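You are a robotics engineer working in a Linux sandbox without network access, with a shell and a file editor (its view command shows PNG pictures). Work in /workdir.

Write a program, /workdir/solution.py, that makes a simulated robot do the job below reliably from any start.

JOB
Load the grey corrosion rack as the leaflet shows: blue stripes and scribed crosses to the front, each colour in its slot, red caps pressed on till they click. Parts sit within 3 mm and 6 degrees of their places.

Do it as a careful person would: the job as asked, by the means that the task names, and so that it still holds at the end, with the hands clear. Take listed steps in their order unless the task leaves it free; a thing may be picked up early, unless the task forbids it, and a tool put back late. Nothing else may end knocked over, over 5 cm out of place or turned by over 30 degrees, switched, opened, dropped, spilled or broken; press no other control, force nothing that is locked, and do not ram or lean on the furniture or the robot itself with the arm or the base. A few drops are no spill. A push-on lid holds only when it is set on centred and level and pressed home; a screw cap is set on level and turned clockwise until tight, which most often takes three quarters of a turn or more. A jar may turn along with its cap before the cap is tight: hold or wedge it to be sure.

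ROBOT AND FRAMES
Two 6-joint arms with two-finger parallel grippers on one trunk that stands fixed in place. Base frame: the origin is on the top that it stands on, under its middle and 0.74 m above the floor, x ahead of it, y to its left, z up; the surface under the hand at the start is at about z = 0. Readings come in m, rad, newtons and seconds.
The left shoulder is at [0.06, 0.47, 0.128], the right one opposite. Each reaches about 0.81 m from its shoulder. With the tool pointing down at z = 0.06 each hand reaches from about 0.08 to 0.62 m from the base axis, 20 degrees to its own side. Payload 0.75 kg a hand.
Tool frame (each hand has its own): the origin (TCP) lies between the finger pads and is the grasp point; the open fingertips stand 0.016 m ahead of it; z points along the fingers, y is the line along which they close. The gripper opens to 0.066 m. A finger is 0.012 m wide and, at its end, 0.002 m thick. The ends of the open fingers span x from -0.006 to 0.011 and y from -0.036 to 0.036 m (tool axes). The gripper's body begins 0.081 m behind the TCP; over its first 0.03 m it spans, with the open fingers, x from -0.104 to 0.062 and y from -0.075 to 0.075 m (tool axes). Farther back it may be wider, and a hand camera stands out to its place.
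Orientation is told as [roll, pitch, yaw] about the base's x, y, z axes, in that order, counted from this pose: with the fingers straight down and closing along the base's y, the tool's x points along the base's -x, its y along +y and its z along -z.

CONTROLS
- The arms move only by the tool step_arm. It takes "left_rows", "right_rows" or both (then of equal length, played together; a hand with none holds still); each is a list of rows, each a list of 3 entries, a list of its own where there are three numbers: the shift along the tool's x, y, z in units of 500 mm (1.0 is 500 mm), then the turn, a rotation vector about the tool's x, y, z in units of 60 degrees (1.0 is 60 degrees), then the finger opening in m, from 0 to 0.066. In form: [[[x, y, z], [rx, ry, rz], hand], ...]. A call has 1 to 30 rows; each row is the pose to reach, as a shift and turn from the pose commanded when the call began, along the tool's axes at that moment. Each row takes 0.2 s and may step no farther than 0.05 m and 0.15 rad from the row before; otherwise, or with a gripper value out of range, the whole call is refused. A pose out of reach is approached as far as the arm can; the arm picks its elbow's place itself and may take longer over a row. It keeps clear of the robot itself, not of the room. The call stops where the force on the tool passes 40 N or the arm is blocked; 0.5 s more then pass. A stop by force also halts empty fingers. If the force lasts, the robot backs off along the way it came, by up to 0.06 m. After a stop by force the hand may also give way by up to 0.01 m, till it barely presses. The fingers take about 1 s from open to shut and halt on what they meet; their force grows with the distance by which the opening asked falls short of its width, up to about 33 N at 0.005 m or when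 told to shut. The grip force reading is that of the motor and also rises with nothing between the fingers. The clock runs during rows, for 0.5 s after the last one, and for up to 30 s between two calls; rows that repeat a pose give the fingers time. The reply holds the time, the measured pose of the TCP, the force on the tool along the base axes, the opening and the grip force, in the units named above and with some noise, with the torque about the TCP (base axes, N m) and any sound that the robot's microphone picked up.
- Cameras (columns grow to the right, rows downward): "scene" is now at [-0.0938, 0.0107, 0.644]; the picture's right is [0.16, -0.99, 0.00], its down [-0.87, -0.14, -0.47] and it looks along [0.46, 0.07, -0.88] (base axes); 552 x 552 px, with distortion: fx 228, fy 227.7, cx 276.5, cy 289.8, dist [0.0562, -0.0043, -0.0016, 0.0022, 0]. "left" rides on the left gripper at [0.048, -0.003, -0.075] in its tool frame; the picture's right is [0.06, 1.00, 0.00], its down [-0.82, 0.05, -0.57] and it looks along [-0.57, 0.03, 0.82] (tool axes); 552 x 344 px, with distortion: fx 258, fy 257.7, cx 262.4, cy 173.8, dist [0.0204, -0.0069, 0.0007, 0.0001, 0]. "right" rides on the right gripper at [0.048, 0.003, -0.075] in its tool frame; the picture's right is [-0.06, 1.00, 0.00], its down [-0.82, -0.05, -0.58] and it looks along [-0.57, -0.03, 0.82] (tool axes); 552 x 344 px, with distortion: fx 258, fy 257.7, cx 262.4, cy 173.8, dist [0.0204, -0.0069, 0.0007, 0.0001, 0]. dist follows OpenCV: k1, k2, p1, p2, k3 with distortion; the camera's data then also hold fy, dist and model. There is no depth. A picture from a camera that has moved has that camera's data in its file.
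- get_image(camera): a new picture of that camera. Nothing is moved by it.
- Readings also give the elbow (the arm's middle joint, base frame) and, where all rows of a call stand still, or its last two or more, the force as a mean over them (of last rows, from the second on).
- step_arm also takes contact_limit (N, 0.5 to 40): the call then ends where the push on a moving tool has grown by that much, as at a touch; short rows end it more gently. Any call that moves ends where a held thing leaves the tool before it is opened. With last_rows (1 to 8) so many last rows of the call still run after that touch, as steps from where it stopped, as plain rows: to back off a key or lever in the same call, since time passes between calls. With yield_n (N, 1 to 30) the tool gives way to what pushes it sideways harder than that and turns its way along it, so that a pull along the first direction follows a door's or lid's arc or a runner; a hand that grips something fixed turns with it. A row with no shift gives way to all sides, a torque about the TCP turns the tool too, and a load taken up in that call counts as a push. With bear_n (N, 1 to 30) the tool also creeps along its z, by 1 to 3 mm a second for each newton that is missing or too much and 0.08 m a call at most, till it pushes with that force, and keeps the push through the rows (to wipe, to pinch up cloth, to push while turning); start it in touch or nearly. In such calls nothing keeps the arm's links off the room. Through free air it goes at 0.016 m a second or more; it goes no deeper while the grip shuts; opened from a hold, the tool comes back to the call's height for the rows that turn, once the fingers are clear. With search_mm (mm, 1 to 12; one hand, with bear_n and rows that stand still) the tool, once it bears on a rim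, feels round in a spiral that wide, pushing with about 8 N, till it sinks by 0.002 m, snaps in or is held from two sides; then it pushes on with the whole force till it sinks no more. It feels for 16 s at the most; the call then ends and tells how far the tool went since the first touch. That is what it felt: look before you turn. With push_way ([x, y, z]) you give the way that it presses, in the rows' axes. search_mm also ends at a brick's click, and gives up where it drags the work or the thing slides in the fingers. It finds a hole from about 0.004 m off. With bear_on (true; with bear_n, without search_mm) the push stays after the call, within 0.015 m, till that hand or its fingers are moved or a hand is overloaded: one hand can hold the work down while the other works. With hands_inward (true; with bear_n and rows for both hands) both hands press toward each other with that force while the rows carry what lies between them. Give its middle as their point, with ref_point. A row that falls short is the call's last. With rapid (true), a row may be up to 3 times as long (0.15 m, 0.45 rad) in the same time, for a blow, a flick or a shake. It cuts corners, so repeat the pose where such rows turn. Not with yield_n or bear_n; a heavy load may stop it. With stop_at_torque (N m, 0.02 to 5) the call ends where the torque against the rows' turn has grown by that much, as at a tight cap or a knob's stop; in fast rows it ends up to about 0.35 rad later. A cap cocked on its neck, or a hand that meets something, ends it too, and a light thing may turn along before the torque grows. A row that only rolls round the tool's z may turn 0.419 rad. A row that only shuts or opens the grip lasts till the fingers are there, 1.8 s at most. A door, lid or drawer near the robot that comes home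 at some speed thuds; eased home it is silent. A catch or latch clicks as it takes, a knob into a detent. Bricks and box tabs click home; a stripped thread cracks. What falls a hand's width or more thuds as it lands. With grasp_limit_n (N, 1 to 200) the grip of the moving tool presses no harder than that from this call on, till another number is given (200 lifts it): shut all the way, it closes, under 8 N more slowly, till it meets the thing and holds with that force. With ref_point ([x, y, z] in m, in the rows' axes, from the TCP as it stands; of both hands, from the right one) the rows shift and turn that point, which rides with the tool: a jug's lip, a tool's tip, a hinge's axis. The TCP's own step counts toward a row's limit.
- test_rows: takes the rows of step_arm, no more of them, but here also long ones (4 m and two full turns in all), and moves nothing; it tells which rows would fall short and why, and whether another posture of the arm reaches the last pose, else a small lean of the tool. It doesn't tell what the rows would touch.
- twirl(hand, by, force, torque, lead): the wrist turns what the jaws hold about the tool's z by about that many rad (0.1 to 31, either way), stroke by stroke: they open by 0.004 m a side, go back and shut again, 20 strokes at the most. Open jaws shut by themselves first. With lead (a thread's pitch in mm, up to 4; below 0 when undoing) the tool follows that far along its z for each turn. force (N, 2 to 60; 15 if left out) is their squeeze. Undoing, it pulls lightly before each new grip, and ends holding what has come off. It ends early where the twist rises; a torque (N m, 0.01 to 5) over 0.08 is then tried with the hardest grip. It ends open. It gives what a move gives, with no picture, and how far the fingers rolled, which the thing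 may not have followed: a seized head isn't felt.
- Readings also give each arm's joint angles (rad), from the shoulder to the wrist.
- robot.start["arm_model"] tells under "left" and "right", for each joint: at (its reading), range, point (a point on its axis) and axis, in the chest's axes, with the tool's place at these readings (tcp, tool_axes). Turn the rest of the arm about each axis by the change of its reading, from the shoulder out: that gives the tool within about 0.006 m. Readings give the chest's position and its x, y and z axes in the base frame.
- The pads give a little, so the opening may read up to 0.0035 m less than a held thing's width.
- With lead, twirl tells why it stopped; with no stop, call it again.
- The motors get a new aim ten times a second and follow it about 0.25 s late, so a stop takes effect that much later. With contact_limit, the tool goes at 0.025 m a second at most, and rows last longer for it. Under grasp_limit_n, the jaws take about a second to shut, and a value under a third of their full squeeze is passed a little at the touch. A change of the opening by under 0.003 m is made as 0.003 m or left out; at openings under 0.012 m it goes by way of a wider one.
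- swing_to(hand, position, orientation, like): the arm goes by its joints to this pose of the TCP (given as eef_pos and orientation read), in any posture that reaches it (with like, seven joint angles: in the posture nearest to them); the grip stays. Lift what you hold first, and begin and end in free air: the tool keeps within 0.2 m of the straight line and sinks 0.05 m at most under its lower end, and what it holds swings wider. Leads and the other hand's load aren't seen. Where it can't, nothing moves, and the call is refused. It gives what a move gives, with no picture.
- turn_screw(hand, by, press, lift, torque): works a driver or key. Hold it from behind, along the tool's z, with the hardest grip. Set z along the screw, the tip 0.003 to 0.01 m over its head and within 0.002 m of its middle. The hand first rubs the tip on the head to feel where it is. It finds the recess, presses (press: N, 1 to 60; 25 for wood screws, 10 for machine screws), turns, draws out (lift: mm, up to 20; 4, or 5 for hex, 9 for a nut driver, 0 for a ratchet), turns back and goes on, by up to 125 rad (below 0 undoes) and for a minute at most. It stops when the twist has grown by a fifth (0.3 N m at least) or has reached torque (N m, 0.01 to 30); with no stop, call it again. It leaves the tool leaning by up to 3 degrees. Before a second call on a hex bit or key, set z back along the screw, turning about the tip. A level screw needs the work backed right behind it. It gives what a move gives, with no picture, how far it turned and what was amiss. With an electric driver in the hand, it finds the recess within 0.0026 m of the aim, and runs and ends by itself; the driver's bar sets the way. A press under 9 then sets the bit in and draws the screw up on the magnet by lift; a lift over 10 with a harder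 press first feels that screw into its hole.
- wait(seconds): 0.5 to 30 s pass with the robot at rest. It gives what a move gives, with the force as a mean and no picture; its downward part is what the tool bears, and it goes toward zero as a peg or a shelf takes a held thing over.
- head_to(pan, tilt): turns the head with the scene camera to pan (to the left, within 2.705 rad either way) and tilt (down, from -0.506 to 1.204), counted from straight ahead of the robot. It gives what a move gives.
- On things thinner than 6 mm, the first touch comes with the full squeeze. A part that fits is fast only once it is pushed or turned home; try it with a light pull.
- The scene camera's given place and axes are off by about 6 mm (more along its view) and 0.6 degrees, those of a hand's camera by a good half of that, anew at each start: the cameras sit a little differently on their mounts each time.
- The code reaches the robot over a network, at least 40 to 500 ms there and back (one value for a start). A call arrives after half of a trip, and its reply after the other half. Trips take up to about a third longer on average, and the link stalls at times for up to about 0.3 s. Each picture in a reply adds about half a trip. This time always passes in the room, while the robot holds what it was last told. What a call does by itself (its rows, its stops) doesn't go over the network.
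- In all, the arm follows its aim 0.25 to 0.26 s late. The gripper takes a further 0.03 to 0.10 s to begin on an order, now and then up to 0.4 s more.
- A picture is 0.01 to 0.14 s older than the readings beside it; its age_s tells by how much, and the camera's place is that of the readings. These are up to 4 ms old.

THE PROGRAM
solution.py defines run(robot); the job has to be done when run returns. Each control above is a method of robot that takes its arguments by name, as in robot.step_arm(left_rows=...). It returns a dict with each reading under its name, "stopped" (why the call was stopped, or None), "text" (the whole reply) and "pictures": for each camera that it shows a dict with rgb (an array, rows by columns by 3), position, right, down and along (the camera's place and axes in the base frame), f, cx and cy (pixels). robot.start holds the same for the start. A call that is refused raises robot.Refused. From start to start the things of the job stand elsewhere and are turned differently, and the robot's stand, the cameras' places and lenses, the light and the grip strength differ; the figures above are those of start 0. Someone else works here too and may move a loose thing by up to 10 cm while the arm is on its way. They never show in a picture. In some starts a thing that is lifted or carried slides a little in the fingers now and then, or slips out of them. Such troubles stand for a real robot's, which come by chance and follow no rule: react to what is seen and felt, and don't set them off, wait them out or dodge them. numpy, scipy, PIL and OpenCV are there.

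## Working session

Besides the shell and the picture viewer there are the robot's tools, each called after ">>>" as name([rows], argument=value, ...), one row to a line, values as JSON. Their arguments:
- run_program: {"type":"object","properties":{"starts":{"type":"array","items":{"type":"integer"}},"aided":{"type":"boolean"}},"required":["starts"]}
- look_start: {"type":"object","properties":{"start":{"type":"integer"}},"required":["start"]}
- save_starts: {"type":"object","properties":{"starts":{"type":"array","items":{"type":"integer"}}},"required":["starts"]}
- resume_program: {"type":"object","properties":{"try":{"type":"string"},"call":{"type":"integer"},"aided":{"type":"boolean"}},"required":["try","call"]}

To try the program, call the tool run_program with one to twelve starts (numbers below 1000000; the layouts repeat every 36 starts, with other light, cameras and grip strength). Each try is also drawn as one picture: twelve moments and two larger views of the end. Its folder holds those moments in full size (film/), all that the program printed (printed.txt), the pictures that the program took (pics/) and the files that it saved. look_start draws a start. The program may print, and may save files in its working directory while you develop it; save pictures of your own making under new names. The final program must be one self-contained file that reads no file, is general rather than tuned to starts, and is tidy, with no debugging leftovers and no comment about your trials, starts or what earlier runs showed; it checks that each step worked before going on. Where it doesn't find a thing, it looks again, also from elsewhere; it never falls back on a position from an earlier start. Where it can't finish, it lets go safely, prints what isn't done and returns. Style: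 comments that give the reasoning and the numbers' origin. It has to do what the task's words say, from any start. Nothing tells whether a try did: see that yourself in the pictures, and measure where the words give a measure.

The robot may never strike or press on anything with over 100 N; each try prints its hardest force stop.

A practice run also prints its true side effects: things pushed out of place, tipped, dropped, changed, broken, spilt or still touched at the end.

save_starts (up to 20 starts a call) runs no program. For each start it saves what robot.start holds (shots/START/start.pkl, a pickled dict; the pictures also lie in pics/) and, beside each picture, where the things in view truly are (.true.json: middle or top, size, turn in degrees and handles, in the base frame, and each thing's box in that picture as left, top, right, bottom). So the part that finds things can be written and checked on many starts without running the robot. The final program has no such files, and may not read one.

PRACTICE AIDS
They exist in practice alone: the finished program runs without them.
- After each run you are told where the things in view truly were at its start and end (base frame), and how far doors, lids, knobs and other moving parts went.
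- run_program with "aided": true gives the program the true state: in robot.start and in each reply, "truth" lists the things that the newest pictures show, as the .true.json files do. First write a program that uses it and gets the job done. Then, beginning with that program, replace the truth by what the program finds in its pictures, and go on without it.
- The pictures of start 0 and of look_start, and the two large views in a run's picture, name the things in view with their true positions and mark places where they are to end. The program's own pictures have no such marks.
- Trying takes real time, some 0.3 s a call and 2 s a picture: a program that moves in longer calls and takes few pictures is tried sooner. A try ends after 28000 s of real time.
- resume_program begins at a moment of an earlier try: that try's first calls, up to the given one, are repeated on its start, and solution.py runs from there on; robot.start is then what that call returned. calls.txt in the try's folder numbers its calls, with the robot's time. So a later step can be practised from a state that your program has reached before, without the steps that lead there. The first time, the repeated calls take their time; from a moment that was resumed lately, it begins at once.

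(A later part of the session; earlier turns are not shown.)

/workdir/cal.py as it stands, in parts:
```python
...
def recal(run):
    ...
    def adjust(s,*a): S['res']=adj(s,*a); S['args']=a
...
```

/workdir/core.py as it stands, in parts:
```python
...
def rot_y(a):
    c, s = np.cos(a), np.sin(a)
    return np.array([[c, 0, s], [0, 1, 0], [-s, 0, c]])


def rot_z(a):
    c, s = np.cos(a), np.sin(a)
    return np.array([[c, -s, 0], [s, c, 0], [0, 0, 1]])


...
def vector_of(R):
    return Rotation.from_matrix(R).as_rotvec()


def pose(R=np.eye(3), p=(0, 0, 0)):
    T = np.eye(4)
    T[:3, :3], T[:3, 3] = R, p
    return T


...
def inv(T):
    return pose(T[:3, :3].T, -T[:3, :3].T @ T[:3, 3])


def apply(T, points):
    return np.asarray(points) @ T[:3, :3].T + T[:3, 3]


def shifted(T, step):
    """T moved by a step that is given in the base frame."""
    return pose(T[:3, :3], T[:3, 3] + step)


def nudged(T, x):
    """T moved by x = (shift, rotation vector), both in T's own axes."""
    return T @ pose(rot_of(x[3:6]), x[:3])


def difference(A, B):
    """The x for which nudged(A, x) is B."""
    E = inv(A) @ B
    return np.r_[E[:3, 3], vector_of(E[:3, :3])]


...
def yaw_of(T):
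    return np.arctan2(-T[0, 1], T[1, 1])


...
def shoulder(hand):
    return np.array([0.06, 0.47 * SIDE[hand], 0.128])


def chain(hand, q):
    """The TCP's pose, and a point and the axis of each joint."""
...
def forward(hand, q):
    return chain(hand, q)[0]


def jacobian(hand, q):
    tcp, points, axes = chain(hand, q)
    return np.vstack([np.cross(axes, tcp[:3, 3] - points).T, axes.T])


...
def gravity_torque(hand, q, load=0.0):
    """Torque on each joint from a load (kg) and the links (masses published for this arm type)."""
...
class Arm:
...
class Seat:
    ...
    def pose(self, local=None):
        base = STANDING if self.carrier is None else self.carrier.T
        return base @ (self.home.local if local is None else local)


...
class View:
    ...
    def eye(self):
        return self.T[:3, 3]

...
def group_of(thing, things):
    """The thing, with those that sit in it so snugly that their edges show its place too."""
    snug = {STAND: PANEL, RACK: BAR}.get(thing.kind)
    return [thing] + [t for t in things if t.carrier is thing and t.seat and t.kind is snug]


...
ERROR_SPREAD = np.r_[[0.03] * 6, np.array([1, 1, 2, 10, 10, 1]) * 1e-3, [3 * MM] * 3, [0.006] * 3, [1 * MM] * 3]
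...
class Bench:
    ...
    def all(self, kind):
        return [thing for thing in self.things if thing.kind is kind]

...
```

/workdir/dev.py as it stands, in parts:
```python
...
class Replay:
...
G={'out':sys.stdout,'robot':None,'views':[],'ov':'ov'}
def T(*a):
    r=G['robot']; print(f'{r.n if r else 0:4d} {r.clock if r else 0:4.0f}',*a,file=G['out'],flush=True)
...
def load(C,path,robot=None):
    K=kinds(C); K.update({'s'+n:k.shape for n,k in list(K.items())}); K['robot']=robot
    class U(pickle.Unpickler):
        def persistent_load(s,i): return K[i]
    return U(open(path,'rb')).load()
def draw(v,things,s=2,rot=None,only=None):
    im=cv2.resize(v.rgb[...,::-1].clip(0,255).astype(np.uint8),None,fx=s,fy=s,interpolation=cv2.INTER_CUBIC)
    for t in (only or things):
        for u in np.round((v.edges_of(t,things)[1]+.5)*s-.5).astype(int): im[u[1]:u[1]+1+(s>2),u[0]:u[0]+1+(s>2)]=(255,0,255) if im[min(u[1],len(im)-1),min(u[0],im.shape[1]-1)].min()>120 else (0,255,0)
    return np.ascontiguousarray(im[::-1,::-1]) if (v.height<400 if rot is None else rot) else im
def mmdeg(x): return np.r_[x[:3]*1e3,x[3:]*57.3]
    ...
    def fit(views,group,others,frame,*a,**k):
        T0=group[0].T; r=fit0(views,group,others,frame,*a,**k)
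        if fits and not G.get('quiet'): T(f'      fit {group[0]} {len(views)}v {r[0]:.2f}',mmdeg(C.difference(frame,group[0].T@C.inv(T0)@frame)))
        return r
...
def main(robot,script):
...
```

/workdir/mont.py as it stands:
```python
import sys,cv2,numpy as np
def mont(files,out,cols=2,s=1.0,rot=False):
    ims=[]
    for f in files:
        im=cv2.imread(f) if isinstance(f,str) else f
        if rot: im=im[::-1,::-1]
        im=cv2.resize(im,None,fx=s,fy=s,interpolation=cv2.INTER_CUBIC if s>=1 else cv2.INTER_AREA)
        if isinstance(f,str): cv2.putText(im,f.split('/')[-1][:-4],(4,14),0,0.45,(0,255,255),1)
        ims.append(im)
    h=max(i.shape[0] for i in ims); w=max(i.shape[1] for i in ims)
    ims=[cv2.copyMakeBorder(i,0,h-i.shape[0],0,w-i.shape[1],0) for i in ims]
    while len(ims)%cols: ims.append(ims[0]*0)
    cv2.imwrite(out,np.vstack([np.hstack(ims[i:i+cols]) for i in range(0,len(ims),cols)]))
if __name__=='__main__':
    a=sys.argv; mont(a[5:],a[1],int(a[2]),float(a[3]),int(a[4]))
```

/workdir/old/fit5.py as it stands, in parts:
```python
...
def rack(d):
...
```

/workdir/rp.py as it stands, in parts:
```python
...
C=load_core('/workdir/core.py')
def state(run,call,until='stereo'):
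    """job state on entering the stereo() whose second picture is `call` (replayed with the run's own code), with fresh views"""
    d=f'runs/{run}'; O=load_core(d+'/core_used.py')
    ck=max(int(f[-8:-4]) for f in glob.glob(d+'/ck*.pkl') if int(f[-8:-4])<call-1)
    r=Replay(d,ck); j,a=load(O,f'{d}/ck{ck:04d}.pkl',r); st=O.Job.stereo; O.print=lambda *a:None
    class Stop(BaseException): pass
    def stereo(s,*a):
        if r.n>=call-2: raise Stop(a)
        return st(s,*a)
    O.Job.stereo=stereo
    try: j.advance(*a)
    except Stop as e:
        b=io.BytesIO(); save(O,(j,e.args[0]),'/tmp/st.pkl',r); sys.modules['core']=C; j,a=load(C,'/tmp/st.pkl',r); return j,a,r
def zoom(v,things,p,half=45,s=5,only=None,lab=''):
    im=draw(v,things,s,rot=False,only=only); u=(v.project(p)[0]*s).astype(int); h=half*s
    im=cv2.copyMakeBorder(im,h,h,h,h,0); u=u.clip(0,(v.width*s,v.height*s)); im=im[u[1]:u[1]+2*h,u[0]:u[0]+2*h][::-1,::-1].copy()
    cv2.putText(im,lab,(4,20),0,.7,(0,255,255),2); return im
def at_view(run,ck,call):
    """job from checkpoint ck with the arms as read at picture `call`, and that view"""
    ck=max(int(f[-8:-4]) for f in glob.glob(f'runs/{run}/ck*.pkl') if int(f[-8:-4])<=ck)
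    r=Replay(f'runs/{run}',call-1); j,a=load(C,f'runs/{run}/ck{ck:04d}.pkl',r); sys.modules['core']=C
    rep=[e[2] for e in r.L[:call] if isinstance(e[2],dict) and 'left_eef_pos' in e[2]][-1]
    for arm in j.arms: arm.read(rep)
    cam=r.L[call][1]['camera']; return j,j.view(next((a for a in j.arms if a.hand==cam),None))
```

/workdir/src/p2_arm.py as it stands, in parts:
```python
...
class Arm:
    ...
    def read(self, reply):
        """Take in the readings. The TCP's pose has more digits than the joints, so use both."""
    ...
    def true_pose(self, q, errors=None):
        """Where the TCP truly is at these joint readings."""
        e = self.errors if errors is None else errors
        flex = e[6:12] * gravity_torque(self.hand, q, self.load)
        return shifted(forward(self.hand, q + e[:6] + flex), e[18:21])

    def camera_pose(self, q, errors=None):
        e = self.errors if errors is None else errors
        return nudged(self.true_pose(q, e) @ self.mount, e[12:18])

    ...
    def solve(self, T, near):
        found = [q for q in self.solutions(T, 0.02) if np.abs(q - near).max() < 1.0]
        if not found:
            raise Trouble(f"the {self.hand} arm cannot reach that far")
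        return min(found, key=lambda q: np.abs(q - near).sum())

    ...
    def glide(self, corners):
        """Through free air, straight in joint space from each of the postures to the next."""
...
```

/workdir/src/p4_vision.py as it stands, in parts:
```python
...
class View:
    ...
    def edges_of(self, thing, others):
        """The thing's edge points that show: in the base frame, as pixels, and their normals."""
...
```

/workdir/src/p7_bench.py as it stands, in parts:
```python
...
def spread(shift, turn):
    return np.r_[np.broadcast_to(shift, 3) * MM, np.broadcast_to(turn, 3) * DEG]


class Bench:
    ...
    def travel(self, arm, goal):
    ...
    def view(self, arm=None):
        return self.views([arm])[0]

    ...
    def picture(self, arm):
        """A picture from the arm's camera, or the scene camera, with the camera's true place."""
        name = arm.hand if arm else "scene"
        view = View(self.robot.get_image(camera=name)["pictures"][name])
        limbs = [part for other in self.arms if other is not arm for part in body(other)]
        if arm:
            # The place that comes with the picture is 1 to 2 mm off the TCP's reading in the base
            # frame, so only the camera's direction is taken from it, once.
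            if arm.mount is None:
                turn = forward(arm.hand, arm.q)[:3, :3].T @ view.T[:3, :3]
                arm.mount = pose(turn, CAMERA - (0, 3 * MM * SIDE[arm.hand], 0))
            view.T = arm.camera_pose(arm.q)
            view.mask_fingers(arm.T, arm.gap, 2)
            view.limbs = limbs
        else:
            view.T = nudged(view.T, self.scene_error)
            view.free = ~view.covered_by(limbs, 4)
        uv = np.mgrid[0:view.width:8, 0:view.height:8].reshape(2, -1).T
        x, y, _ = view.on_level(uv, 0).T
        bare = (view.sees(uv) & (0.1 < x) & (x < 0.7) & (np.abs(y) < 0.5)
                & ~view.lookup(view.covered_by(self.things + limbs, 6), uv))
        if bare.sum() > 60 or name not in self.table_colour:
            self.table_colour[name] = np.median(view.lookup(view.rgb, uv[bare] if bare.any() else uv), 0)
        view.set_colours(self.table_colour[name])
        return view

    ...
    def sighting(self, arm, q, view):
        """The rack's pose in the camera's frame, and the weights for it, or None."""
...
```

```bash
cd /workdir && cat > t.py <<'E'
from cal import *
import json
for run in sys.argv[1:]:
    j,j0,sight,V=recal(run); res=C.Bench.adjust(j,sight,j.rack.T)
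    tr=json.load(open(glob.glob(f'shots/{run.split("start")[1]}/pics/*scene*.true.json')[0])); tr=tr if isinstance(tr,list) else tr.get('things',tr)
    print(run,j.rack.T[:2,3]*1e3,C.yaw_of(j.rack.T)*57.3,[t for t in tr if 'rack' in str(t.get('name'))][:1])
    for (arm,q,seen,w),r in zip(sight,res): print(arm.hand,q,mmdeg(C.difference(arm.camera_pose(q)@seen,j.rack.T)),np.sqrt((r**2).mean()).round(1))
    for arm in j.arms: print(arm.errors[:12]*1e3)
E
python t.py 020_start4 020_start7 020_start6
```

```text
020_start4 [ 360.69 -104.46] -0.23786882684945326 []
left [-1.21  0.11  1.57  0.11  0.77 -2.44] [ 1.18  0.21 -1.45 -0.13 -0.78 -0.1 ] 1.4
left [-1.36  0.64  0.63  0.24  1.62 -1.62] [-0.14  0.06 -0.68  0.13 -0.29 -0.03] 1.2
left [-1.35  0.04  1.81  0.64  0.86  0.12] [-4.13  3.39 -0.96  0.12 -0.4  -0.21] 7.0
left [-0.61  0.47  1.18 -0.7   1.49  0.37] [ 0.54 -0.58  0.02  0.31 -0.05  0.13] 2.0
left [-1.43  0.63  0.94  0.68  1.46  0.84] [ 0.06  0.41  0.51 -0.   -0.06  0.04] 1.0
left [-0.91 -0.01  1.87 -0.19  0.61  1.53] [ 0.11 -0.66 -0.36 -0.12 -0.21 -0.  ] 0.7
left [-0.63  0.35  1.37 -0.65  1.09  2.42] [ 0.17  0.05  0.19  0.26 -0.07 -0.05] 1.2
right [ 0.25  0.44  1.23  0.69  1.56 -2.95] [-0.06  0.08 -0.1   0.02 -0.04  0.04] 0.3
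right [ 1.42  0.39  1.18 -0.69  1.58 -2.44] [-0.16  0.13  0.54  0.04  0.18  0.04] 0.6
right [ 0.57 -0.51  2.33  0.32  0.68 -1.73] [ 0.43  0.8  -0.61  0.   -0.05  0.04] 1.1
right [ 1.34 -0.43  2.27 -0.68  0.99  0.05] [-1.54 -0.75  0.68 -0.17 -0.32 -0.31] 2.6
right [0.42 0.52 1.13 0.62 1.8  0.29] [ 0.04  0.01 -0.42  0.15  0.17 -0.03] 0.9
right [ 0.56 -0.32  2.05  0.61  1.    1.19] [-0.85 -0.42  1.33 -0.64  0.06 -0.35] 2.1
right [ 1.55 -0.07  1.94 -0.73  1.1   2.7 ] [ 0.14 -0.23  0.31  0.2   0.58  0.26] 1.9
[-24.61  14.75  -1.36  72.77 -11.21  33.51   0.    -0.05  -0.59  -2.47   2.28   0.08]
[  7.18   0.4    1.12 -25.57  -3.33  -0.33   0.     0.11   0.18  -0.37  -0.59   0.09]
020_start7 [ 358.82 -108.87] -0.5016581245892003 []
left [-1.22  0.14  1.54  0.11  0.77 -2.45] [ 0.66  0.01 -1.54  0.09 -0.8   0.03] 1.6
left [-1.3   0.72  0.67  0.23  1.5  -1.58] [ 0.14 -0.05 -0.27 -0.16 -0.35 -0.21] 1.0
left [-1.36  0.07  1.77  0.63  0.88  0.13] [-1.93  2.43  1.14  0.3  -0.45  0.32] 3.8
left [-0.62  0.51  1.12 -0.69  1.5   0.35] [ 0.22 -0.09 -0.09  0.22 -0.05  0.09] 1.2
left [-1.43  0.67  0.87  0.68  1.48  0.87] [ 0.1   0.34  0.02  0.15 -0.07  0.05] 0.7
left [-0.92  0.02  1.83 -0.19  0.61  1.52] [ 0.07 -0.16  0.12 -0.01 -0.04  0.  ] 0.3
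left [-0.64  0.37  1.34 -0.64  1.09  2.4 ] [ 0.04  0.2   0.49  0.17 -0.01 -0.07] 0.9
right [ 0.24  0.45  1.22  0.69  1.56 -2.95] [ 0.37  0.21  0.1  -0.23 -0.14  0.02] 1.4
right [ 1.41  0.38  1.19 -0.69  1.58 -2.42] [-0.02 -0.27 -0.49 -0.13 -0.4  -0.05] 1.1
right [ 0.56 -0.51  2.33  0.33  0.67 -1.73] [ 0.61  0.43 -0.41 -0.02 -0.01  0.07] 1.1
right [ 1.33 -0.43  2.27 -0.68  0.99  0.05] [-1.6  -1.19  0.73 -0.39 -0.48 -0.38] 3.3
right [0.42 0.52 1.13 0.63 1.79 0.29] [-0.02  0.24  0.08 -0.17 -0.05 -0.08] 0.9
right [ 0.56 -0.32  2.05  0.6   1.    1.21] [-0.84 -0.22  1.65 -0.95 -0.01 -0.47] 3.1
right [ 1.54 -0.07  1.93 -0.72  1.1   2.69] [-0.33 -0.21  0.68 -0.11  0.22  0.04] 1.0
[-27.72   7.13  -7.79  58.41 -27.76 -15.99   0.     0.16   1.41  -2.82   0.38   0.08]
[ -2.69  -0.63  16.06 -34.43   6.04 -18.74   0.     0.28  -0.21  -0.55  -0.35   0.  ]
020_start6 [360.08  -2.3 ] 0.6589582986527619 []
left [-1.23 -0.25  2.12  0.27  0.61 -1.63] [-0.11  0.06  0.26  0.04  0.08 -0.  ] 0.3
left [-1.26  0.73  0.62  0.35  1.87 -0.53] [ 0.15  0.18 -0.17 -0.18 -0.18 -0.09] 0.6
left [-0.66 -0.19  2.06 -0.66  0.9  -0.03] [-0.01 -0.2  -0.03  0.06 -0.09  0.04] 0.5
left [-1.34 -0.19  2.06  0.67  0.9   0.03] [-0.11  0.18  0.1   0.06 -0.01 -0.02] 0.3
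left [-0.43  0.25  1.52 -0.7   1.45  0.5 ] [-0.08 -0.05 -0.12  0.09  0.24  0.03] 0.9
left [-1.41  0.61  0.98  0.69  1.48  2.51] [-0.02  0.03 -0.25  0.14  0.02  0.01] 0.5
left [-0.44  0.75  0.67 -0.69  1.7   2.73] [ 0.19  0.12  0.21 -0.01 -0.06 -0.01] 0.4
right [ 1.42  0.6   1.   -0.69  1.49 -2.51] [ 0.27  0.11  0.09 -0.04  0.09 -0.03] 0.6
right [ 0.77 -0.27  2.14  0.25  0.6  -1.61] [ 0.15  0.38 -0.1  -0.06 -0.01  0.11] 0.9
right [ 0.43  0.23  1.56  0.7   1.44 -0.52] [ 0.1   0.31 -0.37  0.13  0.04 -0.02] 0.7
right [ 1.35 -0.21  2.08 -0.67  0.9  -0.02] [-1.7  -1.85  0.89 -0.12 -0.28 -0.11] 3.0
right [ 1.28  0.69  0.69 -0.35  1.84  0.54] [-0.23  0.2   0.19 -0.12  0.08 -0.12] 0.6
right [ 1.24 -0.27  2.13 -0.26  0.61  1.62] [-0.08 -0.13  0.22  0.03  0.14 -0.02] 0.5
right [0.58 0.59 1.01 0.69 1.48 2.5 ] [-0.14 -0.08 -0.08  0.06 -0.01  0.02] 0.4
[10.88 -2.32 10.   -4.13 12.92 51.97  0.   -0.1  -0.44 -0.51 -1.64  0.05]
[ 24.2    1.95  -0.23 -30.33 -28.09 -20.99   0.     0.02  -0.61  -1.58  -3.01   0.13]
```

```bash
cd /workdir && cat > t.py <<'E'
from cal import *
ims=[]
for run,ks in (('020_start4',[2]),('020_start6',[10])):
    j,j0,sight,V=recal(run); res=C.Bench.adjust(j,sight,j.rack.T); T0=j.rack.T
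    for k in ks:
        arm,q,seen,w=sight[k]; v=[v for qq,v in V[arm] if qq is q][0]; v.T=arm.camera_pose(q)
        j.rack.T=v.T@seen; a=draw(v,[j.rack],2,rot=False); j.rack.T=T0; 
        print(run,mmdeg(C.difference(v.T,T0@C.inv(seen))),'in tool',mmdeg(C.difference(arm.true_pose(q),T0@C.inv(seen)@C.inv(v.T)@arm.true_pose(q))), C.gravity_torque(arm.hand,q))
        ims.append(a)
cv2.imwrite('v/a.png',np.vstack(ims))
E
python t.py
```

```text
020_start4 [-5.2   0.24 -3.54  0.    0.03  0.47] in tool [ 1.54 -5.21 -3.   -0.29  0.02  0.37] [ 0.    6.2   4.64 -0.41  0.43  0.09]
020_start6 [ 2.27  1.35 -2.18  0.17 -0.17 -0.22] in tool [ 0.25  2.01 -2.43  0.26  0.18 -0.08] [ 0.    4.48  4.57  0.45  0.37 -0.08]
```

View /workdir/v/a.png

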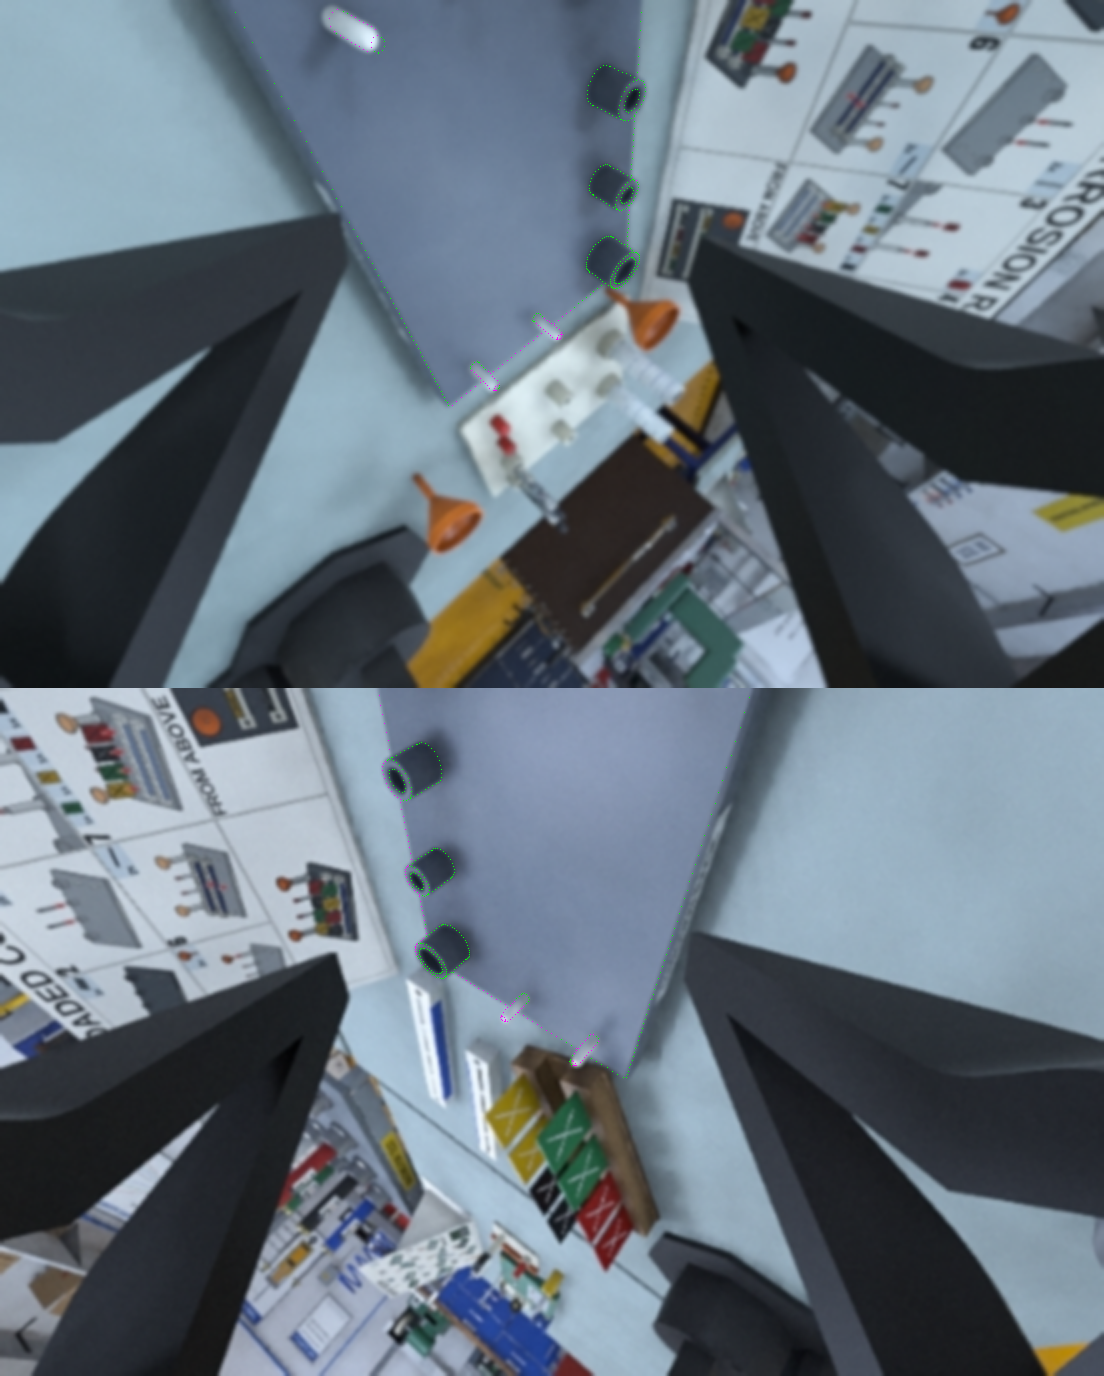

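```bash
cd /workdir && cat > coll.py <<'E'
from rp import *
for run in sys.argv[1:]:
    d=f'runs/{run}'; r=Replay(d); L=r.L; cks=sorted(int(f[-8:-4]) for f in glob.glob(d+'/ck*.pkl')); cur=None; out=[]; hist={'left':[],'right':[]}; mounts={}
    tmp={h:C.Arm(r,h) for h in hist}
    for k,e in enumerate(L):
        if isinstance(e[2],dict) and 'left_eef_pos' in e[2]:
            for h in hist: tmp[h].read(e[2]); hist[h].append(tmp[h].q.copy())
        if e[0]=='get_image' and e[1]['camera']!='scene':
            ck=max([c for c in cks if c<=k] or cks[:1]); h=e[1]['camera']
            if ck!=cur:
                j,a=load(C,f'{d}/ck{ck:04d}.pkl',r); cur=ck
                for arm in j.arms: arm.mount=mounts.get(arm.hand); arm.held=None
            arm=[x for x in j.arms if x.hand==h][0]; arm.load=0; r.n=k-1; v=j.view(arm); mounts[h]=arm.mount
            if arm.gap<0.064: continue
            T0=j.rack.T; things=j.things if k>cks[0] else [j.rack]
            if len(v.edges_of(j.rack,things)[0])<250: continue
            s,inf=C.fit([v],C.group_of(j.rack,things),things,T0,C.spread(8,2),(6,4,3,2,1.5,1.5)); seen=C.inv(v.T)@j.rack.T; j.rack.T=T0
            if s>.6: out.append(dict(k=k,hand=h,q=arm.q.copy(),seen=seen,inf=inf,mount=arm.mount,hist=np.array(hist[h]),share=s,err=arm.errors,rack=T0))
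    pickle.dump(out,open(f'v/sight_{run}.pkl','wb')); print(run,len(out))
E
(python coll.py 020_start4 020_start5 & python coll.py 020_start6 020_start7; wait)
cat > t.py <<'E'
from rp import *
from scipy.optimize import least_squares
np.set_printoptions(precision=1)
def play(H,w):
    s=np.zeros(6)
    for a,b in zip(H,H[1:]): s=np.clip(s+np.where(abs(b-a)>7e-4,b-a,0)/w,-1,1)
    return s
for run in sys.argv[1:]:
  S=pickle.load(open(f'v/sight_{run}.pkl','rb'))
  for s in S:
    s['W']=np.linalg.cholesky(np.linalg.inv(np.linalg.inv(s['inf']+np.eye(6))+np.diag(C.spread(.25,.06)**2))).T
    s['g']=C.gravity_torque(s['hand'],s['q']); s['p']=play(s['hist'],.005)
  feats={'none':lambda s:np.zeros(6),'play':lambda s:s['p']*.003,'gsign':lambda s:np.tanh(s['g']/.03)*.003,'scale':lambda s:s['q']*.01,'sin':lambda s:np.sin(s['q'])*.01,'cos':lambda s:np.cos(s['q'])*.01,'sin2':lambda s:np.sin(2*s['q'])*.003,'cos2':lambda s:np.cos(2*s['q'])*.003}
  for h in ('left','right'):
    Sh=[s for s in S if s['hand']==h]; e0=Sh[-1]['err']
    def m(s,e,dq=0):
        return s['W']@C.difference(C.nudged(C.shifted(C.forward(h,s['q']+e[:6]+e[6:12]*s['g']+dq),e[18:21])@s['mount'],e[12:18])@s['seen'],s['rack'])
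    sp=C.ERROR_SPREAD.copy(); sp[18:]=.003
    r0=np.array([m(s,e0) for s in Sh]); J=np.array([[(m(s,e0+d*1e-3)-r)*1e3 for d in np.diag(sp)] for s,r in zip(Sh,r0)]).transpose(0,2,1)
    Jq=np.array([[(m(s,e0,d*1e-5)-r)*1e5 for d in np.eye(6)] for s,r in zip(Sh,r0)]).transpose(0,2,1)
    txt=f'{run} {h} n{len(Sh)} before {np.sqrt((r0**2).mean()):.2f}'
    for name,f in feats.items():
        A=np.concatenate([J,Jq*np.array([f(s) for s in Sh])[:,None,:]],2).reshape(-1,27); x0=np.r_[e0/sp,np.zeros(6)]
        x=np.linalg.solve(A.T@A+np.eye(27),-A.T@r0.ravel()-x0); res=r0.ravel()+A@x
        txt+=f' {name} {np.sqrt((res**2).mean()):.2f}'
        if name in('play','gsign'): txt+=str(x[21:]*3)
    print(txt)
E
python t.py 020_start4 020_start5 020_start6 020_start7
```

```text
020_start6 41
020_start7 61
020_start4 51
020_start5 50
020_start4 left n31 before 2.46 none 1.70 play 1.63[-0.  -0.2 -0.1 -1.3  0.8 -0.1] gsign 1.69[ 0.   0.   0.1 -0.2  0.1  0.9] scale 1.67 sin 1.65 cos 1.66 sin2 1.69 cos2 1.63
020_start4 right n20 before 3.02 none 2.33 play 2.07[ 0.4  1.2  2.5  0.6  1.  -0.5] gsign 2.30[ 0.   0.   0.1 -1.3 -0.3  0.5] scale 2.29 sin 2.29 cos 2.26 sin2 2.19 cos2 2.27
020_start5 left n16 before 3.71 none 1.34 play 1.31[-0.1 -0.2  0.1  0.2  0.   0.8] gsign 1.30[ 0.  -0.1 -0.1 -0.8  0.2 -0.8] scale 1.32 sin 1.33 cos 1.31 sin2 1.30 cos2 1.30
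020_start5 right n34 before 3.41 none 1.41 play 1.31[ 0.2  0.1  0.4  1.1  0.4 -1.1] gsign 1.40[ 0.   0.   0.  -0.3 -0.2 -0.8] scale 1.38 sin 1.38 cos 1.38 sin2 1.39 cos2 1.37
020_start6 left n17 before 1.95 none 0.69 play 0.67[-0.   0.   0.  -0.4  0.3 -0.4] gsign 0.68[ 0.  -0.   0.1 -0.1 -0.2  0.4] scale 0.68 sin 0.64 cos 0.66 sin2 0.65 cos2 0.65
020_start6 right n24 before 2.47 none 1.52 play 1.51[ 0.2  0.   0.4 -0.4  0.1 -0.2] gsign 1.49[ 0.   0.   0.1  0.9 -0.5  0.9] scale 1.51 sin 1.50 cos 1.51 sin2 1.50 cos2 1.51
020_start7 left n29 before 2.77 none 1.46 play 1.40[-0.   1.4  0.6  0.5 -0.1 -0.2] gsign 1.45[ 0.  -0.   0.2  0.2 -0.3 -0.5] scale 1.42 sin 1.40 cos 1.45 sin2 1.40 cos2 1.44
020_start7 right n32 before 2.62 none 1.90 play 1.81[-0.2 -0.4  0.2  0.6  0.5 -2.4] gsign 1.90[ 0.   0.   0.2 -0.2  0.2  0.2] scale 1.87 sin 1.88 cos 1.85 sin2 1.83 cos2 1.89
```

```bash
cd /workdir && cat > t.py <<'E'
from cal import *
ims=[]
for run,ks in (('020_start4',[2]),('020_start6',[10])):
    j,j0,sight,V=recal(run); res=C.Bench.adjust(j,sight,j.rack.T); T0=j.rack.T
    for k in ks:
        arm,q,seen,w=sight[k]; v=[v for qq,v in V[arm] if qq is q][0]; v.T=arm.camera_pose(q)
        for T_ in (v.T@seen,T0):
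            j.rack.T=T_; s=1 if arm.hand=='left' else -1
            ims.append(np.hstack([zoom(v,[j.rack],C.apply(T0,np.array(p)*(1,s,1)),25,6) for p in ((-.105,.07,.02),(-.105,-.15,.02),(.07,.035,.04),(.105,-.155,.02))]))
        j.rack.T=T0
cv2.imwrite('v/a.png',np.vstack(ims))
E
python t.py
```

```text
(no output)
```

View /workdir/v/a.png

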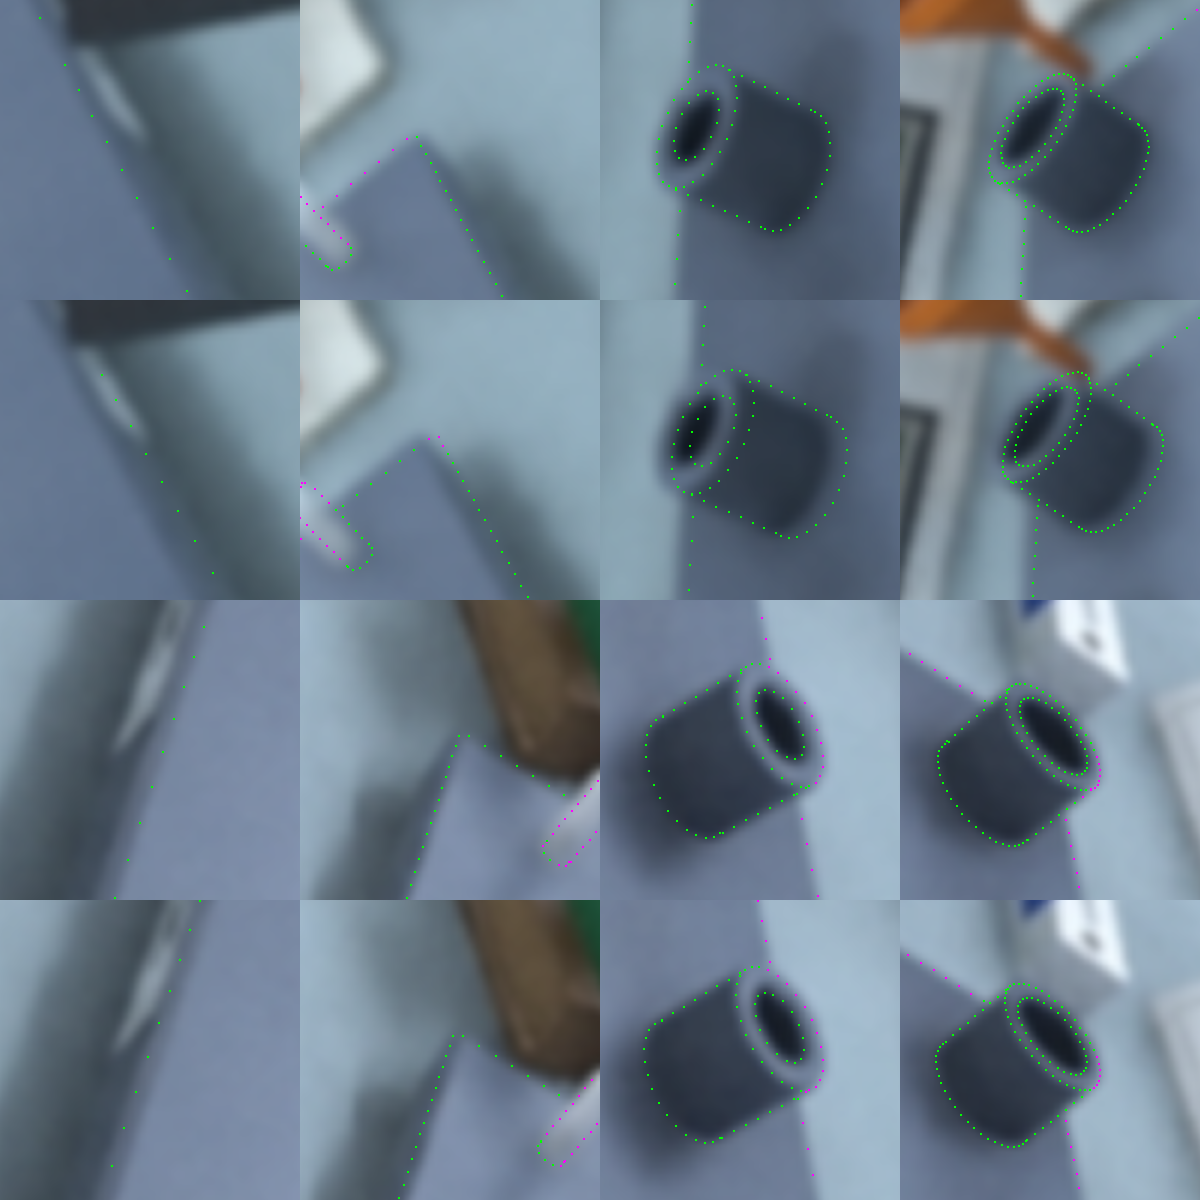

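```bash
cd /workdir && cat > t.py <<'E'
from rp import *
np.set_printoptions(precision=1)
def frames(h,q):
    base=C.shoulder(h); R1=C.rot_z(q[0]); R2=R1@C.rot_y(q[1]); R3=R2@C.rot_y(q[2]); R4=R3@C.rot_z(q[3]); R5=R4@C.rot_y(q[4]); T,p,a=C.chain(h,q)
    return [C.pose(np.eye(3),base),C.pose(R1,base),C.pose(R2,p[2]),C.pose(R3,p[3]),C.pose(R4,p[3]),C.pose(R5,p[3])]
for run in sys.argv[1:]:
  S=pickle.load(open(f'v/sight_{run}.pkl','rb'))
  for s in S:
    s['W']=np.linalg.cholesky(np.linalg.inv(np.linalg.inv(s['inf']+np.eye(6))+np.diag(C.spread(.25,.06)**2))).T
    s['g']=C.gravity_torque(s['hand'],s['q'])
  for h in ('left','right'):
    Sh=[s for s in S if s['hand']==h]; e0=Sh[-1]['err']
    Sh=[s for k,s in enumerate(Sh) if all(abs(s['q']-t['q']).max()>.1 for t in Sh[:k])]
    def m(s,e,X=np.eye(4)):
        return s['W']@C.difference(X@C.nudged(C.shifted(C.forward(h,s['q']+e[:6]+e[6:12]*s['g']),e[18:21])@s['mount'],e[12:18])@s['seen'],s['rack'])
    sp=C.ERROR_SPREAD.copy(); sp[18:]=.003
    r0=np.array([m(s,e0) for s in Sh]); J=np.array([[(m(s,e0+d*1e-3)-r)*1e3 for d in np.diag(sp)] for s,r in zip(Sh,r0)]).transpose(0,2,1)
    Jf=np.array([[[(m(s,e0,C.nudged(F,d*1e-3)@C.inv(F))-r)*1e3 for d in np.diag(C.spread(3,.5))] for F in frames(h,s['q'])] for s,r in zip(Sh,r0)]) # s,frame,param,res
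    txt=f'{run} {h} n{len(Sh)}'
    def solve(X):
        A=np.concatenate([J,X],2); A=A.reshape(-1,A.shape[2]); x0=np.r_[e0/sp,np.zeros(A.shape[1]-21)]
        x=np.linalg.solve(A.T@A+np.eye(len(x0)),-A.T@r0.ravel()-x0); res=r0.ravel()+A@x
        return np.sqrt((res**2).mean()),x[21:],res.reshape(-1,6)
    r,x,res=solve(np.zeros((len(Sh),6,0))); txt+=f' none {r:.2f} {np.sqrt((res**2).mean(1))}\n   '
    for f in range(6):
        r,x,_=solve(Jf[:,f].transpose(0,2,1)); txt+=f' f{f} {r:.2f} {x*[3,3,3,.5,.5,.5]}' if f in(0,) else f' f{f} {r:.2f}'
    r,x,res=solve(Jf.reshape(len(Sh),36,6).transpose(0,2,1)); txt+=f' all {r:.2f}'
    print(txt)
E
python t.py 020_start4 020_start5 020_start6 020_start7
```

```text
020_start4 left n16 none 1.86 [1.5 1.9 3.9 1.5 1.8 0.7 1.1 1.4 2.9 2.  1.3 1.1 0.9 1.2 2.4 1.3]
    f0 1.67 [ 0.4 -1.6 -0.4  0.7  0.  -0.1] f1 1.71 f2 1.68 f3 1.70 f4 1.67 f5 1.67 all 1.43
020_start4 right n17 none 2.01 [1.1 0.8 1.2 2.4 1.5 2.1 2.5 2.3 3.1 3.9 1.1 1.1 1.6 2.9 0.6 1.2 1.1]
    f0 2.00 [-1.   2.5 -0.1 -0.1  0.2  0. ] f1 1.98 f2 1.99 f3 1.87 f4 1.93 f5 2.01 all 1.76
020_start5 left n12 none 1.44 [2.3 0.5 1.5 1.5 0.6 0.9 0.8 1.1 1.9 1.9 1.1 1.9]
    f0 1.09 [-1.5 -0.1  1.  -0.2  0.4  0. ] f1 1.36 f2 1.38 f3 1.38 f4 1.25 f5 1.27 all 0.95
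020_start5 right n24 none 1.42 [1.  1.2 0.7 1.1 0.7 0.7 1.1 0.9 1.7 1.1 0.9 1.7 2.3 1.4 2.3 1.7 1.  1.8 1.5 1.5 2.3 1.7 0.6 0.7]
    f0 1.41 [-0.9 -0.8  0.8  0.1 -0.1 -0. ] f1 1.39 f2 1.40 f3 1.39 f4 1.39 f5 1.39 all 1.35
020_start6 left n10 none 0.68 [0.3 0.6 0.7 0.3 0.7 0.6 0.8 1.2 0.6 0.7]
    f0 0.68 [ 0.8  0.2  1.3 -0.1 -0.1  0. ] f1 0.67 f2 0.66 f3 0.68 f4 0.68 f5 0.68 all 0.60
020_start6 right n13 none 1.69 [0.7 1.6 1.8 2.6 1.3 0.9 1.  1.9 0.8 2.5 1.3 0.9 2.8]
    f0 1.67 [-0.4 -0.2 -0.2 -0.3  0.1  0.1] f1 1.61 f2 1.61 f3 1.57 f4 1.61 f5 1.67 all 1.35
020_start7 left n16 none 1.43 [1.8 1.2 3.3 1.3 1.1 0.6 0.9 0.9 1.2 2.1 0.7 0.9 0.9 0.7 1.1 1.5]
    f0 1.35 [ 0.4 -2.3  0.  -0.1 -0.3 -0.1] f1 1.33 f2 1.33 f3 1.35 f4 1.36 f5 1.35 all 1.18
020_start7 right n19 none 2.37 [2.5 1.5 2.1 3.1 1.5 2.8 1.  3.4 1.5 1.8 1.3 0.8 1.5 0.9 1.8 1.8 1.7 4.9 4.1]
    f0 2.30 [ 0.7  0.4  2.8  0.  -0.3 -0. ] f1 2.27 f2 2.29 f3 2.27 f4 2.31 f5 2.31 all 2.15
```

```bash
cd /workdir; grep -c . runs/020_start4/calls.txt; sed -n 8,22p runs/020_start4/calls.txt | cut -c1-150
```

```text
755
8 21.0 s step_arm
9 21.9 s step_arm
10 22.1 s get_image
11 25.1 s step_arm
12 26.0 s step_arm
13 26.3 s get_image
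14 31.3 s step_arm
15 32.4 s step_arm
16 32.6 s get_image
17 36.8 s step_arm
18 37.8 s step_arm
19 38.0 s get_image
20 43.0 s step_arm
21 44.0 s step_arm
22 44.2 s get_image
```

```bash
cd /workdir && ls runs/020_start4/ck* | head -2; cat > solution.py <<'E'
import sys,glob; sys.path[:0]=['/workdir']
import dev, numpy as np
def script(C,robot):
    j,a=dev.load(C,sorted(glob.glob('/workdir/runs/020_start4/ck*.pkl'))[0],robot)
    for arm in j.arms: arm.mount=None
    arm=j.arms[0]; dev.G['quiet']=1
    for q in (np.array([-1.35,0.04,1.81,0.64,0.86,0.12]),np.array([-0.91,-0.01,1.87,-0.19,0.61,1.53])):
        j.travel(arm,q)
        for k in range(6):
            for s in (1,-1):
                arm.glide([q+s*np.eye(6)[k]*.08,q]); v=j.view(arm); x=j.sighting(arm,arm.q,v)
                T=j.rack.T@C.inv(x[2])@C.inv(v.T)@arm.T; J=C.jacobian(arm.hand,arm.q)
                d=np.r_[T[:3,3]-arm.T[:3,3],C.vector_of(T[:3,:3]@arm.T[:3,:3].T)]
                dev.T('X',k,s,dev.mmdeg(C.difference(v.T@x[2],j.rack.T)).round(2).tolist(),(np.linalg.solve(J,d)*1e3))
def run(robot): dev.main(robot,script)
E
```

```text
runs/020_start4/ck0058.pkl
runs/020_start4/ck0084.pkl
```

>>> resume_program(try="020_start4", call=58)

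```text
start 4: the program ran to its end; ended at 202 s after 74 calls; force stops 0; side effects: none; picture: runs/022_start4/film.png
truly, at the start (base frame, m): slotted bar middle [0.403, 0.31, 0.011], turned -101.0 degrees; slotted bar middle [0.516, 0.22, 0.011], turned -75.0 degrees; scribed panel middle [0.311, 0.342, 0.051], turned -86.0 degrees; scribed panel middle [0.247, 0.337, 0.051], turned -86.0 degrees; scribed panel middle [0.319, 0.222, 0.051], turned -86.0 degrees; scribed panel middle [0.255, 0.217, 0.051], turned -86.0 degrees; scribed panel middle [0.324, 0.162, 0.051], turned -86.0 degrees; scribed panel middle [0.26, 0.157, 0.051], turned -86.0 degrees; scribed panel middle [0.315, 0.282, 0.051], turned -86.0 degrees; scribed panel middle [0.251, 0.277, 0.051], turned -86.0 degrees; rod sample middle [0.291, -0.453, 0.057], turned -91.0 degrees; measuring tube middle [0.453, -0.384, 0.06], turned -91.0 degrees; fog funnel middle [0.201, -0.359, 0.036], turned -46.0 degrees; rod sample middle [0.29, -0.503, 0.057], turned -91.0 degrees; measuring tube middle [0.451, -0.48, 0.06], turned -91.0 degrees; fog funnel middle [0.462, -0.309, 0.036], turned 90.0 degrees
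truly, at the end (base frame, m): slotted bar middle [0.403, 0.31, 0.011], turned -101.0 degrees; slotted bar middle [0.516, 0.22, 0.011], turned -75.0 degrees; scribed panel middle [0.311, 0.342, 0.051], turned -86.0 degrees; scribed panel middle [0.247, 0.337, 0.051], turned -86.0 degrees; scribed panel middle [0.319, 0.222, 0.051], turned -86.0 degrees; scribed panel middle [0.255, 0.217, 0.051], turned -86.0 degrees; scribed panel middle [0.324, 0.162, 0.051], turned -86.0 degrees; scribed panel middle [0.26, 0.157, 0.051], turned -86.0 degrees; scribed panel middle [0.315, 0.282, 0.051], turned -86.0 degrees; scribed panel middle [0.251, 0.277, 0.051], turned -86.0 degrees; rod sample middle [0.291, -0.453, 0.057], turned -91.0 degrees; measuring tube middle [0.453, -0.384, 0.06], turned -91.0 degrees; fog funnel middle [0.201, -0.359, 0.036], turned -46.0 degrees; rod sample middle [0.29, -0.503, 0.057], turned -91.0 degrees; measuring tube middle [0.451, -0.48, 0.06], turned -91.0 degrees; fog funnel middle [0.462, -0.309, 0.036], turned 90.0 degrees
```

```bash
cd /workdir && grep " X " runs/022_start4/trace.txt | cut -c11-150
```

```text
X 0 1 [-3.23, 3.6, 0.92, -0.03, -0.46, 0.06] [-14.8 -14.2  21.2  20.2   3.1 -25.9]
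X 0 -1 [-3.7, 3.91, 1.36, 0.0, -0.4, -0.05] [-13.4 -16.7  21.4  15.9   3.  -19.6]
X 1 1 [-3.54, 3.87, 1.21, 0.0, -0.52, -0.05] [-15.  -16.5  23.2  20.2   2.3 -23.7]
X 1 -1 [-0.63, 0.97, -1.1, -0.27, -0.36, -0.02] [ -5.7  -7.1  21.1  18.  -12.2 -22.4]
X 2 1 [-0.84, 1.24, -1.23, -0.18, -0.35, -0.06] [ -5.8  -6.9  19.9  16.8 -10.4 -20.1]
X 2 -1 [-3.35, 4.13, 1.49, 0.01, -0.4, 0.04] [-13.6 -16.2  20.4  16.4   4.7 -21. ]
X 3 1 [-3.54, 3.74, 1.08, -0.02, -0.41, -0.02] [-13.7 -15.7  21.6  17.1   2.5 -21.8]
X 3 -1 [-3.28, 3.98, 1.02, 0.01, -0.45, -0.01] [-13.6 -15.7  21.9  18.1   2.7 -22. ]
X 4 1 [-1.12, 0.96, -1.07, -0.18, -0.27, -0.09] [ -5.1  -6.5  17.8  13.8  -9.7 -16.9]
X 4 -1 [-1.25, 1.1, -1.01, -0.13, -0.27, -0.07] [ -5.7  -6.3  16.7  13.2  -7.8 -16.2]
X 5 1 [-1.16, 1.48, -0.85, -0.13, -0.24, 0.01] [ -5.8  -6.7  16.1  12.8  -6.1 -16.9]
X 5 -1 [-3.29, 3.9, 0.74, -0.1, -0.5, 0.02] [-14.7 -16.6  26.3  22.1  -0.7 -28. ]
X 0 1 [-0.48, 0.32, -0.31, -0.11, -0.28, 0.0] [ -3.2  -5.3  10.9   4.3 -10.6  -3.3]
X 0 -1 [-0.49, 0.46, 0.16, -0.06, -0.21, 0.01] [-2.6 -5.1  7.8  4.4 -6.4 -3.7]
X 1 1 [-0.65, 0.21, -0.08, -0.1, -0.34, -0.02] [ -4.2  -5.9  11.    6.  -10.8  -4.6]
X 1 -1 [-0.51, 0.51, -0.44, -0.07, -0.23, 0.03] [-3.1 -5.1 10.2  4.9 -9.3 -4.5]
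X 2 1 [-0.39, 0.39, -0.1, -0.09, -0.31, 0.0] [ -3.4  -5.6  10.4   5.5 -10.   -4.1]
X 2 -1 [-0.55, 0.36, -0.02, -0.14, -0.28, 0.04] [ -3.6  -6.3  11.6   5.1 -10.9  -4.8]
X 3 1 [-0.39, 0.22, -0.2, -0.14, -0.32, 0.03] [ -3.7  -5.8  12.    5.3 -12.2  -4.6]
X 3 -1 [-0.38, 0.53, -0.01, -0.08, -0.27, 0.02] [-3.  -5.7  9.8  5.1 -8.7 -4.2]
X 4 1 [-0.52, 0.46, -0.08, -0.06, -0.18, 0.04] [-2.7 -4.8  8.1  4.4 -6.8 -4.4]
X 4 -1 [-0.53, 0.35, -0.32, -0.13, -0.24, 0.06] [ -3.5  -5.7  11.6   4.9 -11.   -5.3]
X 5 1 [-0.74, 0.36, -0.36, -0.1, -0.25, -0.01] [ -3.3  -5.4  10.9   4.  -10.1  -3.1]
X 5 -1 [-0.49, 0.31, -0.16, -0.14, -0.23, 0.04] [ -2.8  -5.5  11.    3.2 -10.5  -3.2]
```

```bash
cd /workdir && cat > t.py <<'E'
from rp import *
np.set_printoptions(precision=2)
r=Replay('runs/022_start4'); j,a=load(C,'runs/020_start4/ck0058.pkl',r)
for arm in j.arms: arm.mount=None
arm=j.arms[0]; ks=[k for k,e in enumerate(r.L) if e[0]=='get_image']; ims=[]; T0=j.rack.T
for n,k in enumerate(ks[:12]):
    r.n=k-2; v=j.view(arm); x=j.sighting(arm,arm.q,v); j.rack.T=v.T@x[2]; s=C.fit([v],[j.rack],j.things,j.rack.T,C.spread(15,4),(1.5,1.5))[0]
    print(k,arm.q*1e3,f'{s:.2f}',mmdeg(C.difference(j.rack.T,T0)),mmdeg(np.sqrt(np.diag(np.linalg.inv(x[3].T@x[3])))))
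    if n in (2,3): ims.append(np.hstack([zoom(v,[j.rack],C.apply(T0,np.array(p)),25,6) for p in ((-.105,.07,.02),(-.105,-.15,.02),(.07,.035,.04),(-.006,.127,.04))]))
    j.rack.T=T0
cv2.imwrite('v/a.png',np.vstack(ims))
E
python t.py
```

```text
4 [-1354.26    37.49  1812.51   643.93   850.53   114.78] 0.77 [-3.25  3.65  0.93 -0.03 -0.46  0.05] [0.42 0.48 0.59 0.17 0.22 0.09]
7 [-1343.45    37.96  1811.34   628.1    864.62   133.43] 0.76 [-3.7   3.92  1.37  0.   -0.4  -0.05] [0.4  0.46 0.59 0.17 0.22 0.08]
10 [-1346.34    35.26  1801.94   632.21   864.46   136.11] 0.78 [-3.55  3.88  1.23  0.   -0.52 -0.06] [0.4  0.46 0.58 0.16 0.22 0.08]
13 [-1348.14    39.24  1804.21   633.52   863.64   128.45] 0.78 [-0.62  0.96 -1.12 -0.28 -0.36 -0.02] [0.42 0.46 0.52 0.14 0.17 0.08]
16 [-1349.35    39.02  1806.36   638.36   862.06   119.76] 0.79 [-0.83  1.23 -1.24 -0.18 -0.35 -0.06] [0.42 0.47 0.52 0.14 0.17 0.08]
19 [-1348.96    39.15  1815.8    638.34   853.64   126.13] 0.79 [-3.36  4.13  1.5   0.01 -0.4   0.04] [0.41 0.46 0.58 0.16 0.22 0.08]
22 [-1348.91    38.89  1806.73   633.86   864.57   123.07] 0.79 [-3.54  3.74  1.08 -0.02 -0.41 -0.02] [0.41 0.47 0.59 0.17 0.22 0.08]
25 [-1348.86    39.62  1808.88   634.11   854.86   125.21] 0.77 [-3.29  3.99  1.03  0.02 -0.44 -0.01] [0.41 0.47 0.59 0.17 0.22 0.08]
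28 [-1348.9     40.93  1809.78   640.28   858.87   121.43] 0.80 [-1.12  0.95 -1.07 -0.18 -0.27 -0.09] [0.42 0.47 0.51 0.13 0.16 0.08]
31 [-1350.38    40.7   1798.14   627.68   868.79   132.53] 0.79 [-1.24  1.09 -1.02 -0.13 -0.27 -0.07] [0.43 0.48 0.52 0.14 0.16 0.08]
34 [-1350.76    40.44  1801.1    639.14   862.03   127.53] 0.78 [-1.16  1.47 -0.86 -0.13 -0.24  0.01] [0.44 0.48 0.54 0.14 0.17 0.08]
37 [-1350.96    40.26  1803.49   636.7    862.12   121.92] 0.79 [-3.3   3.91  0.75 -0.1  -0.5   0.02] [0.41 0.46 0.59 0.16 0.23 0.08]
```

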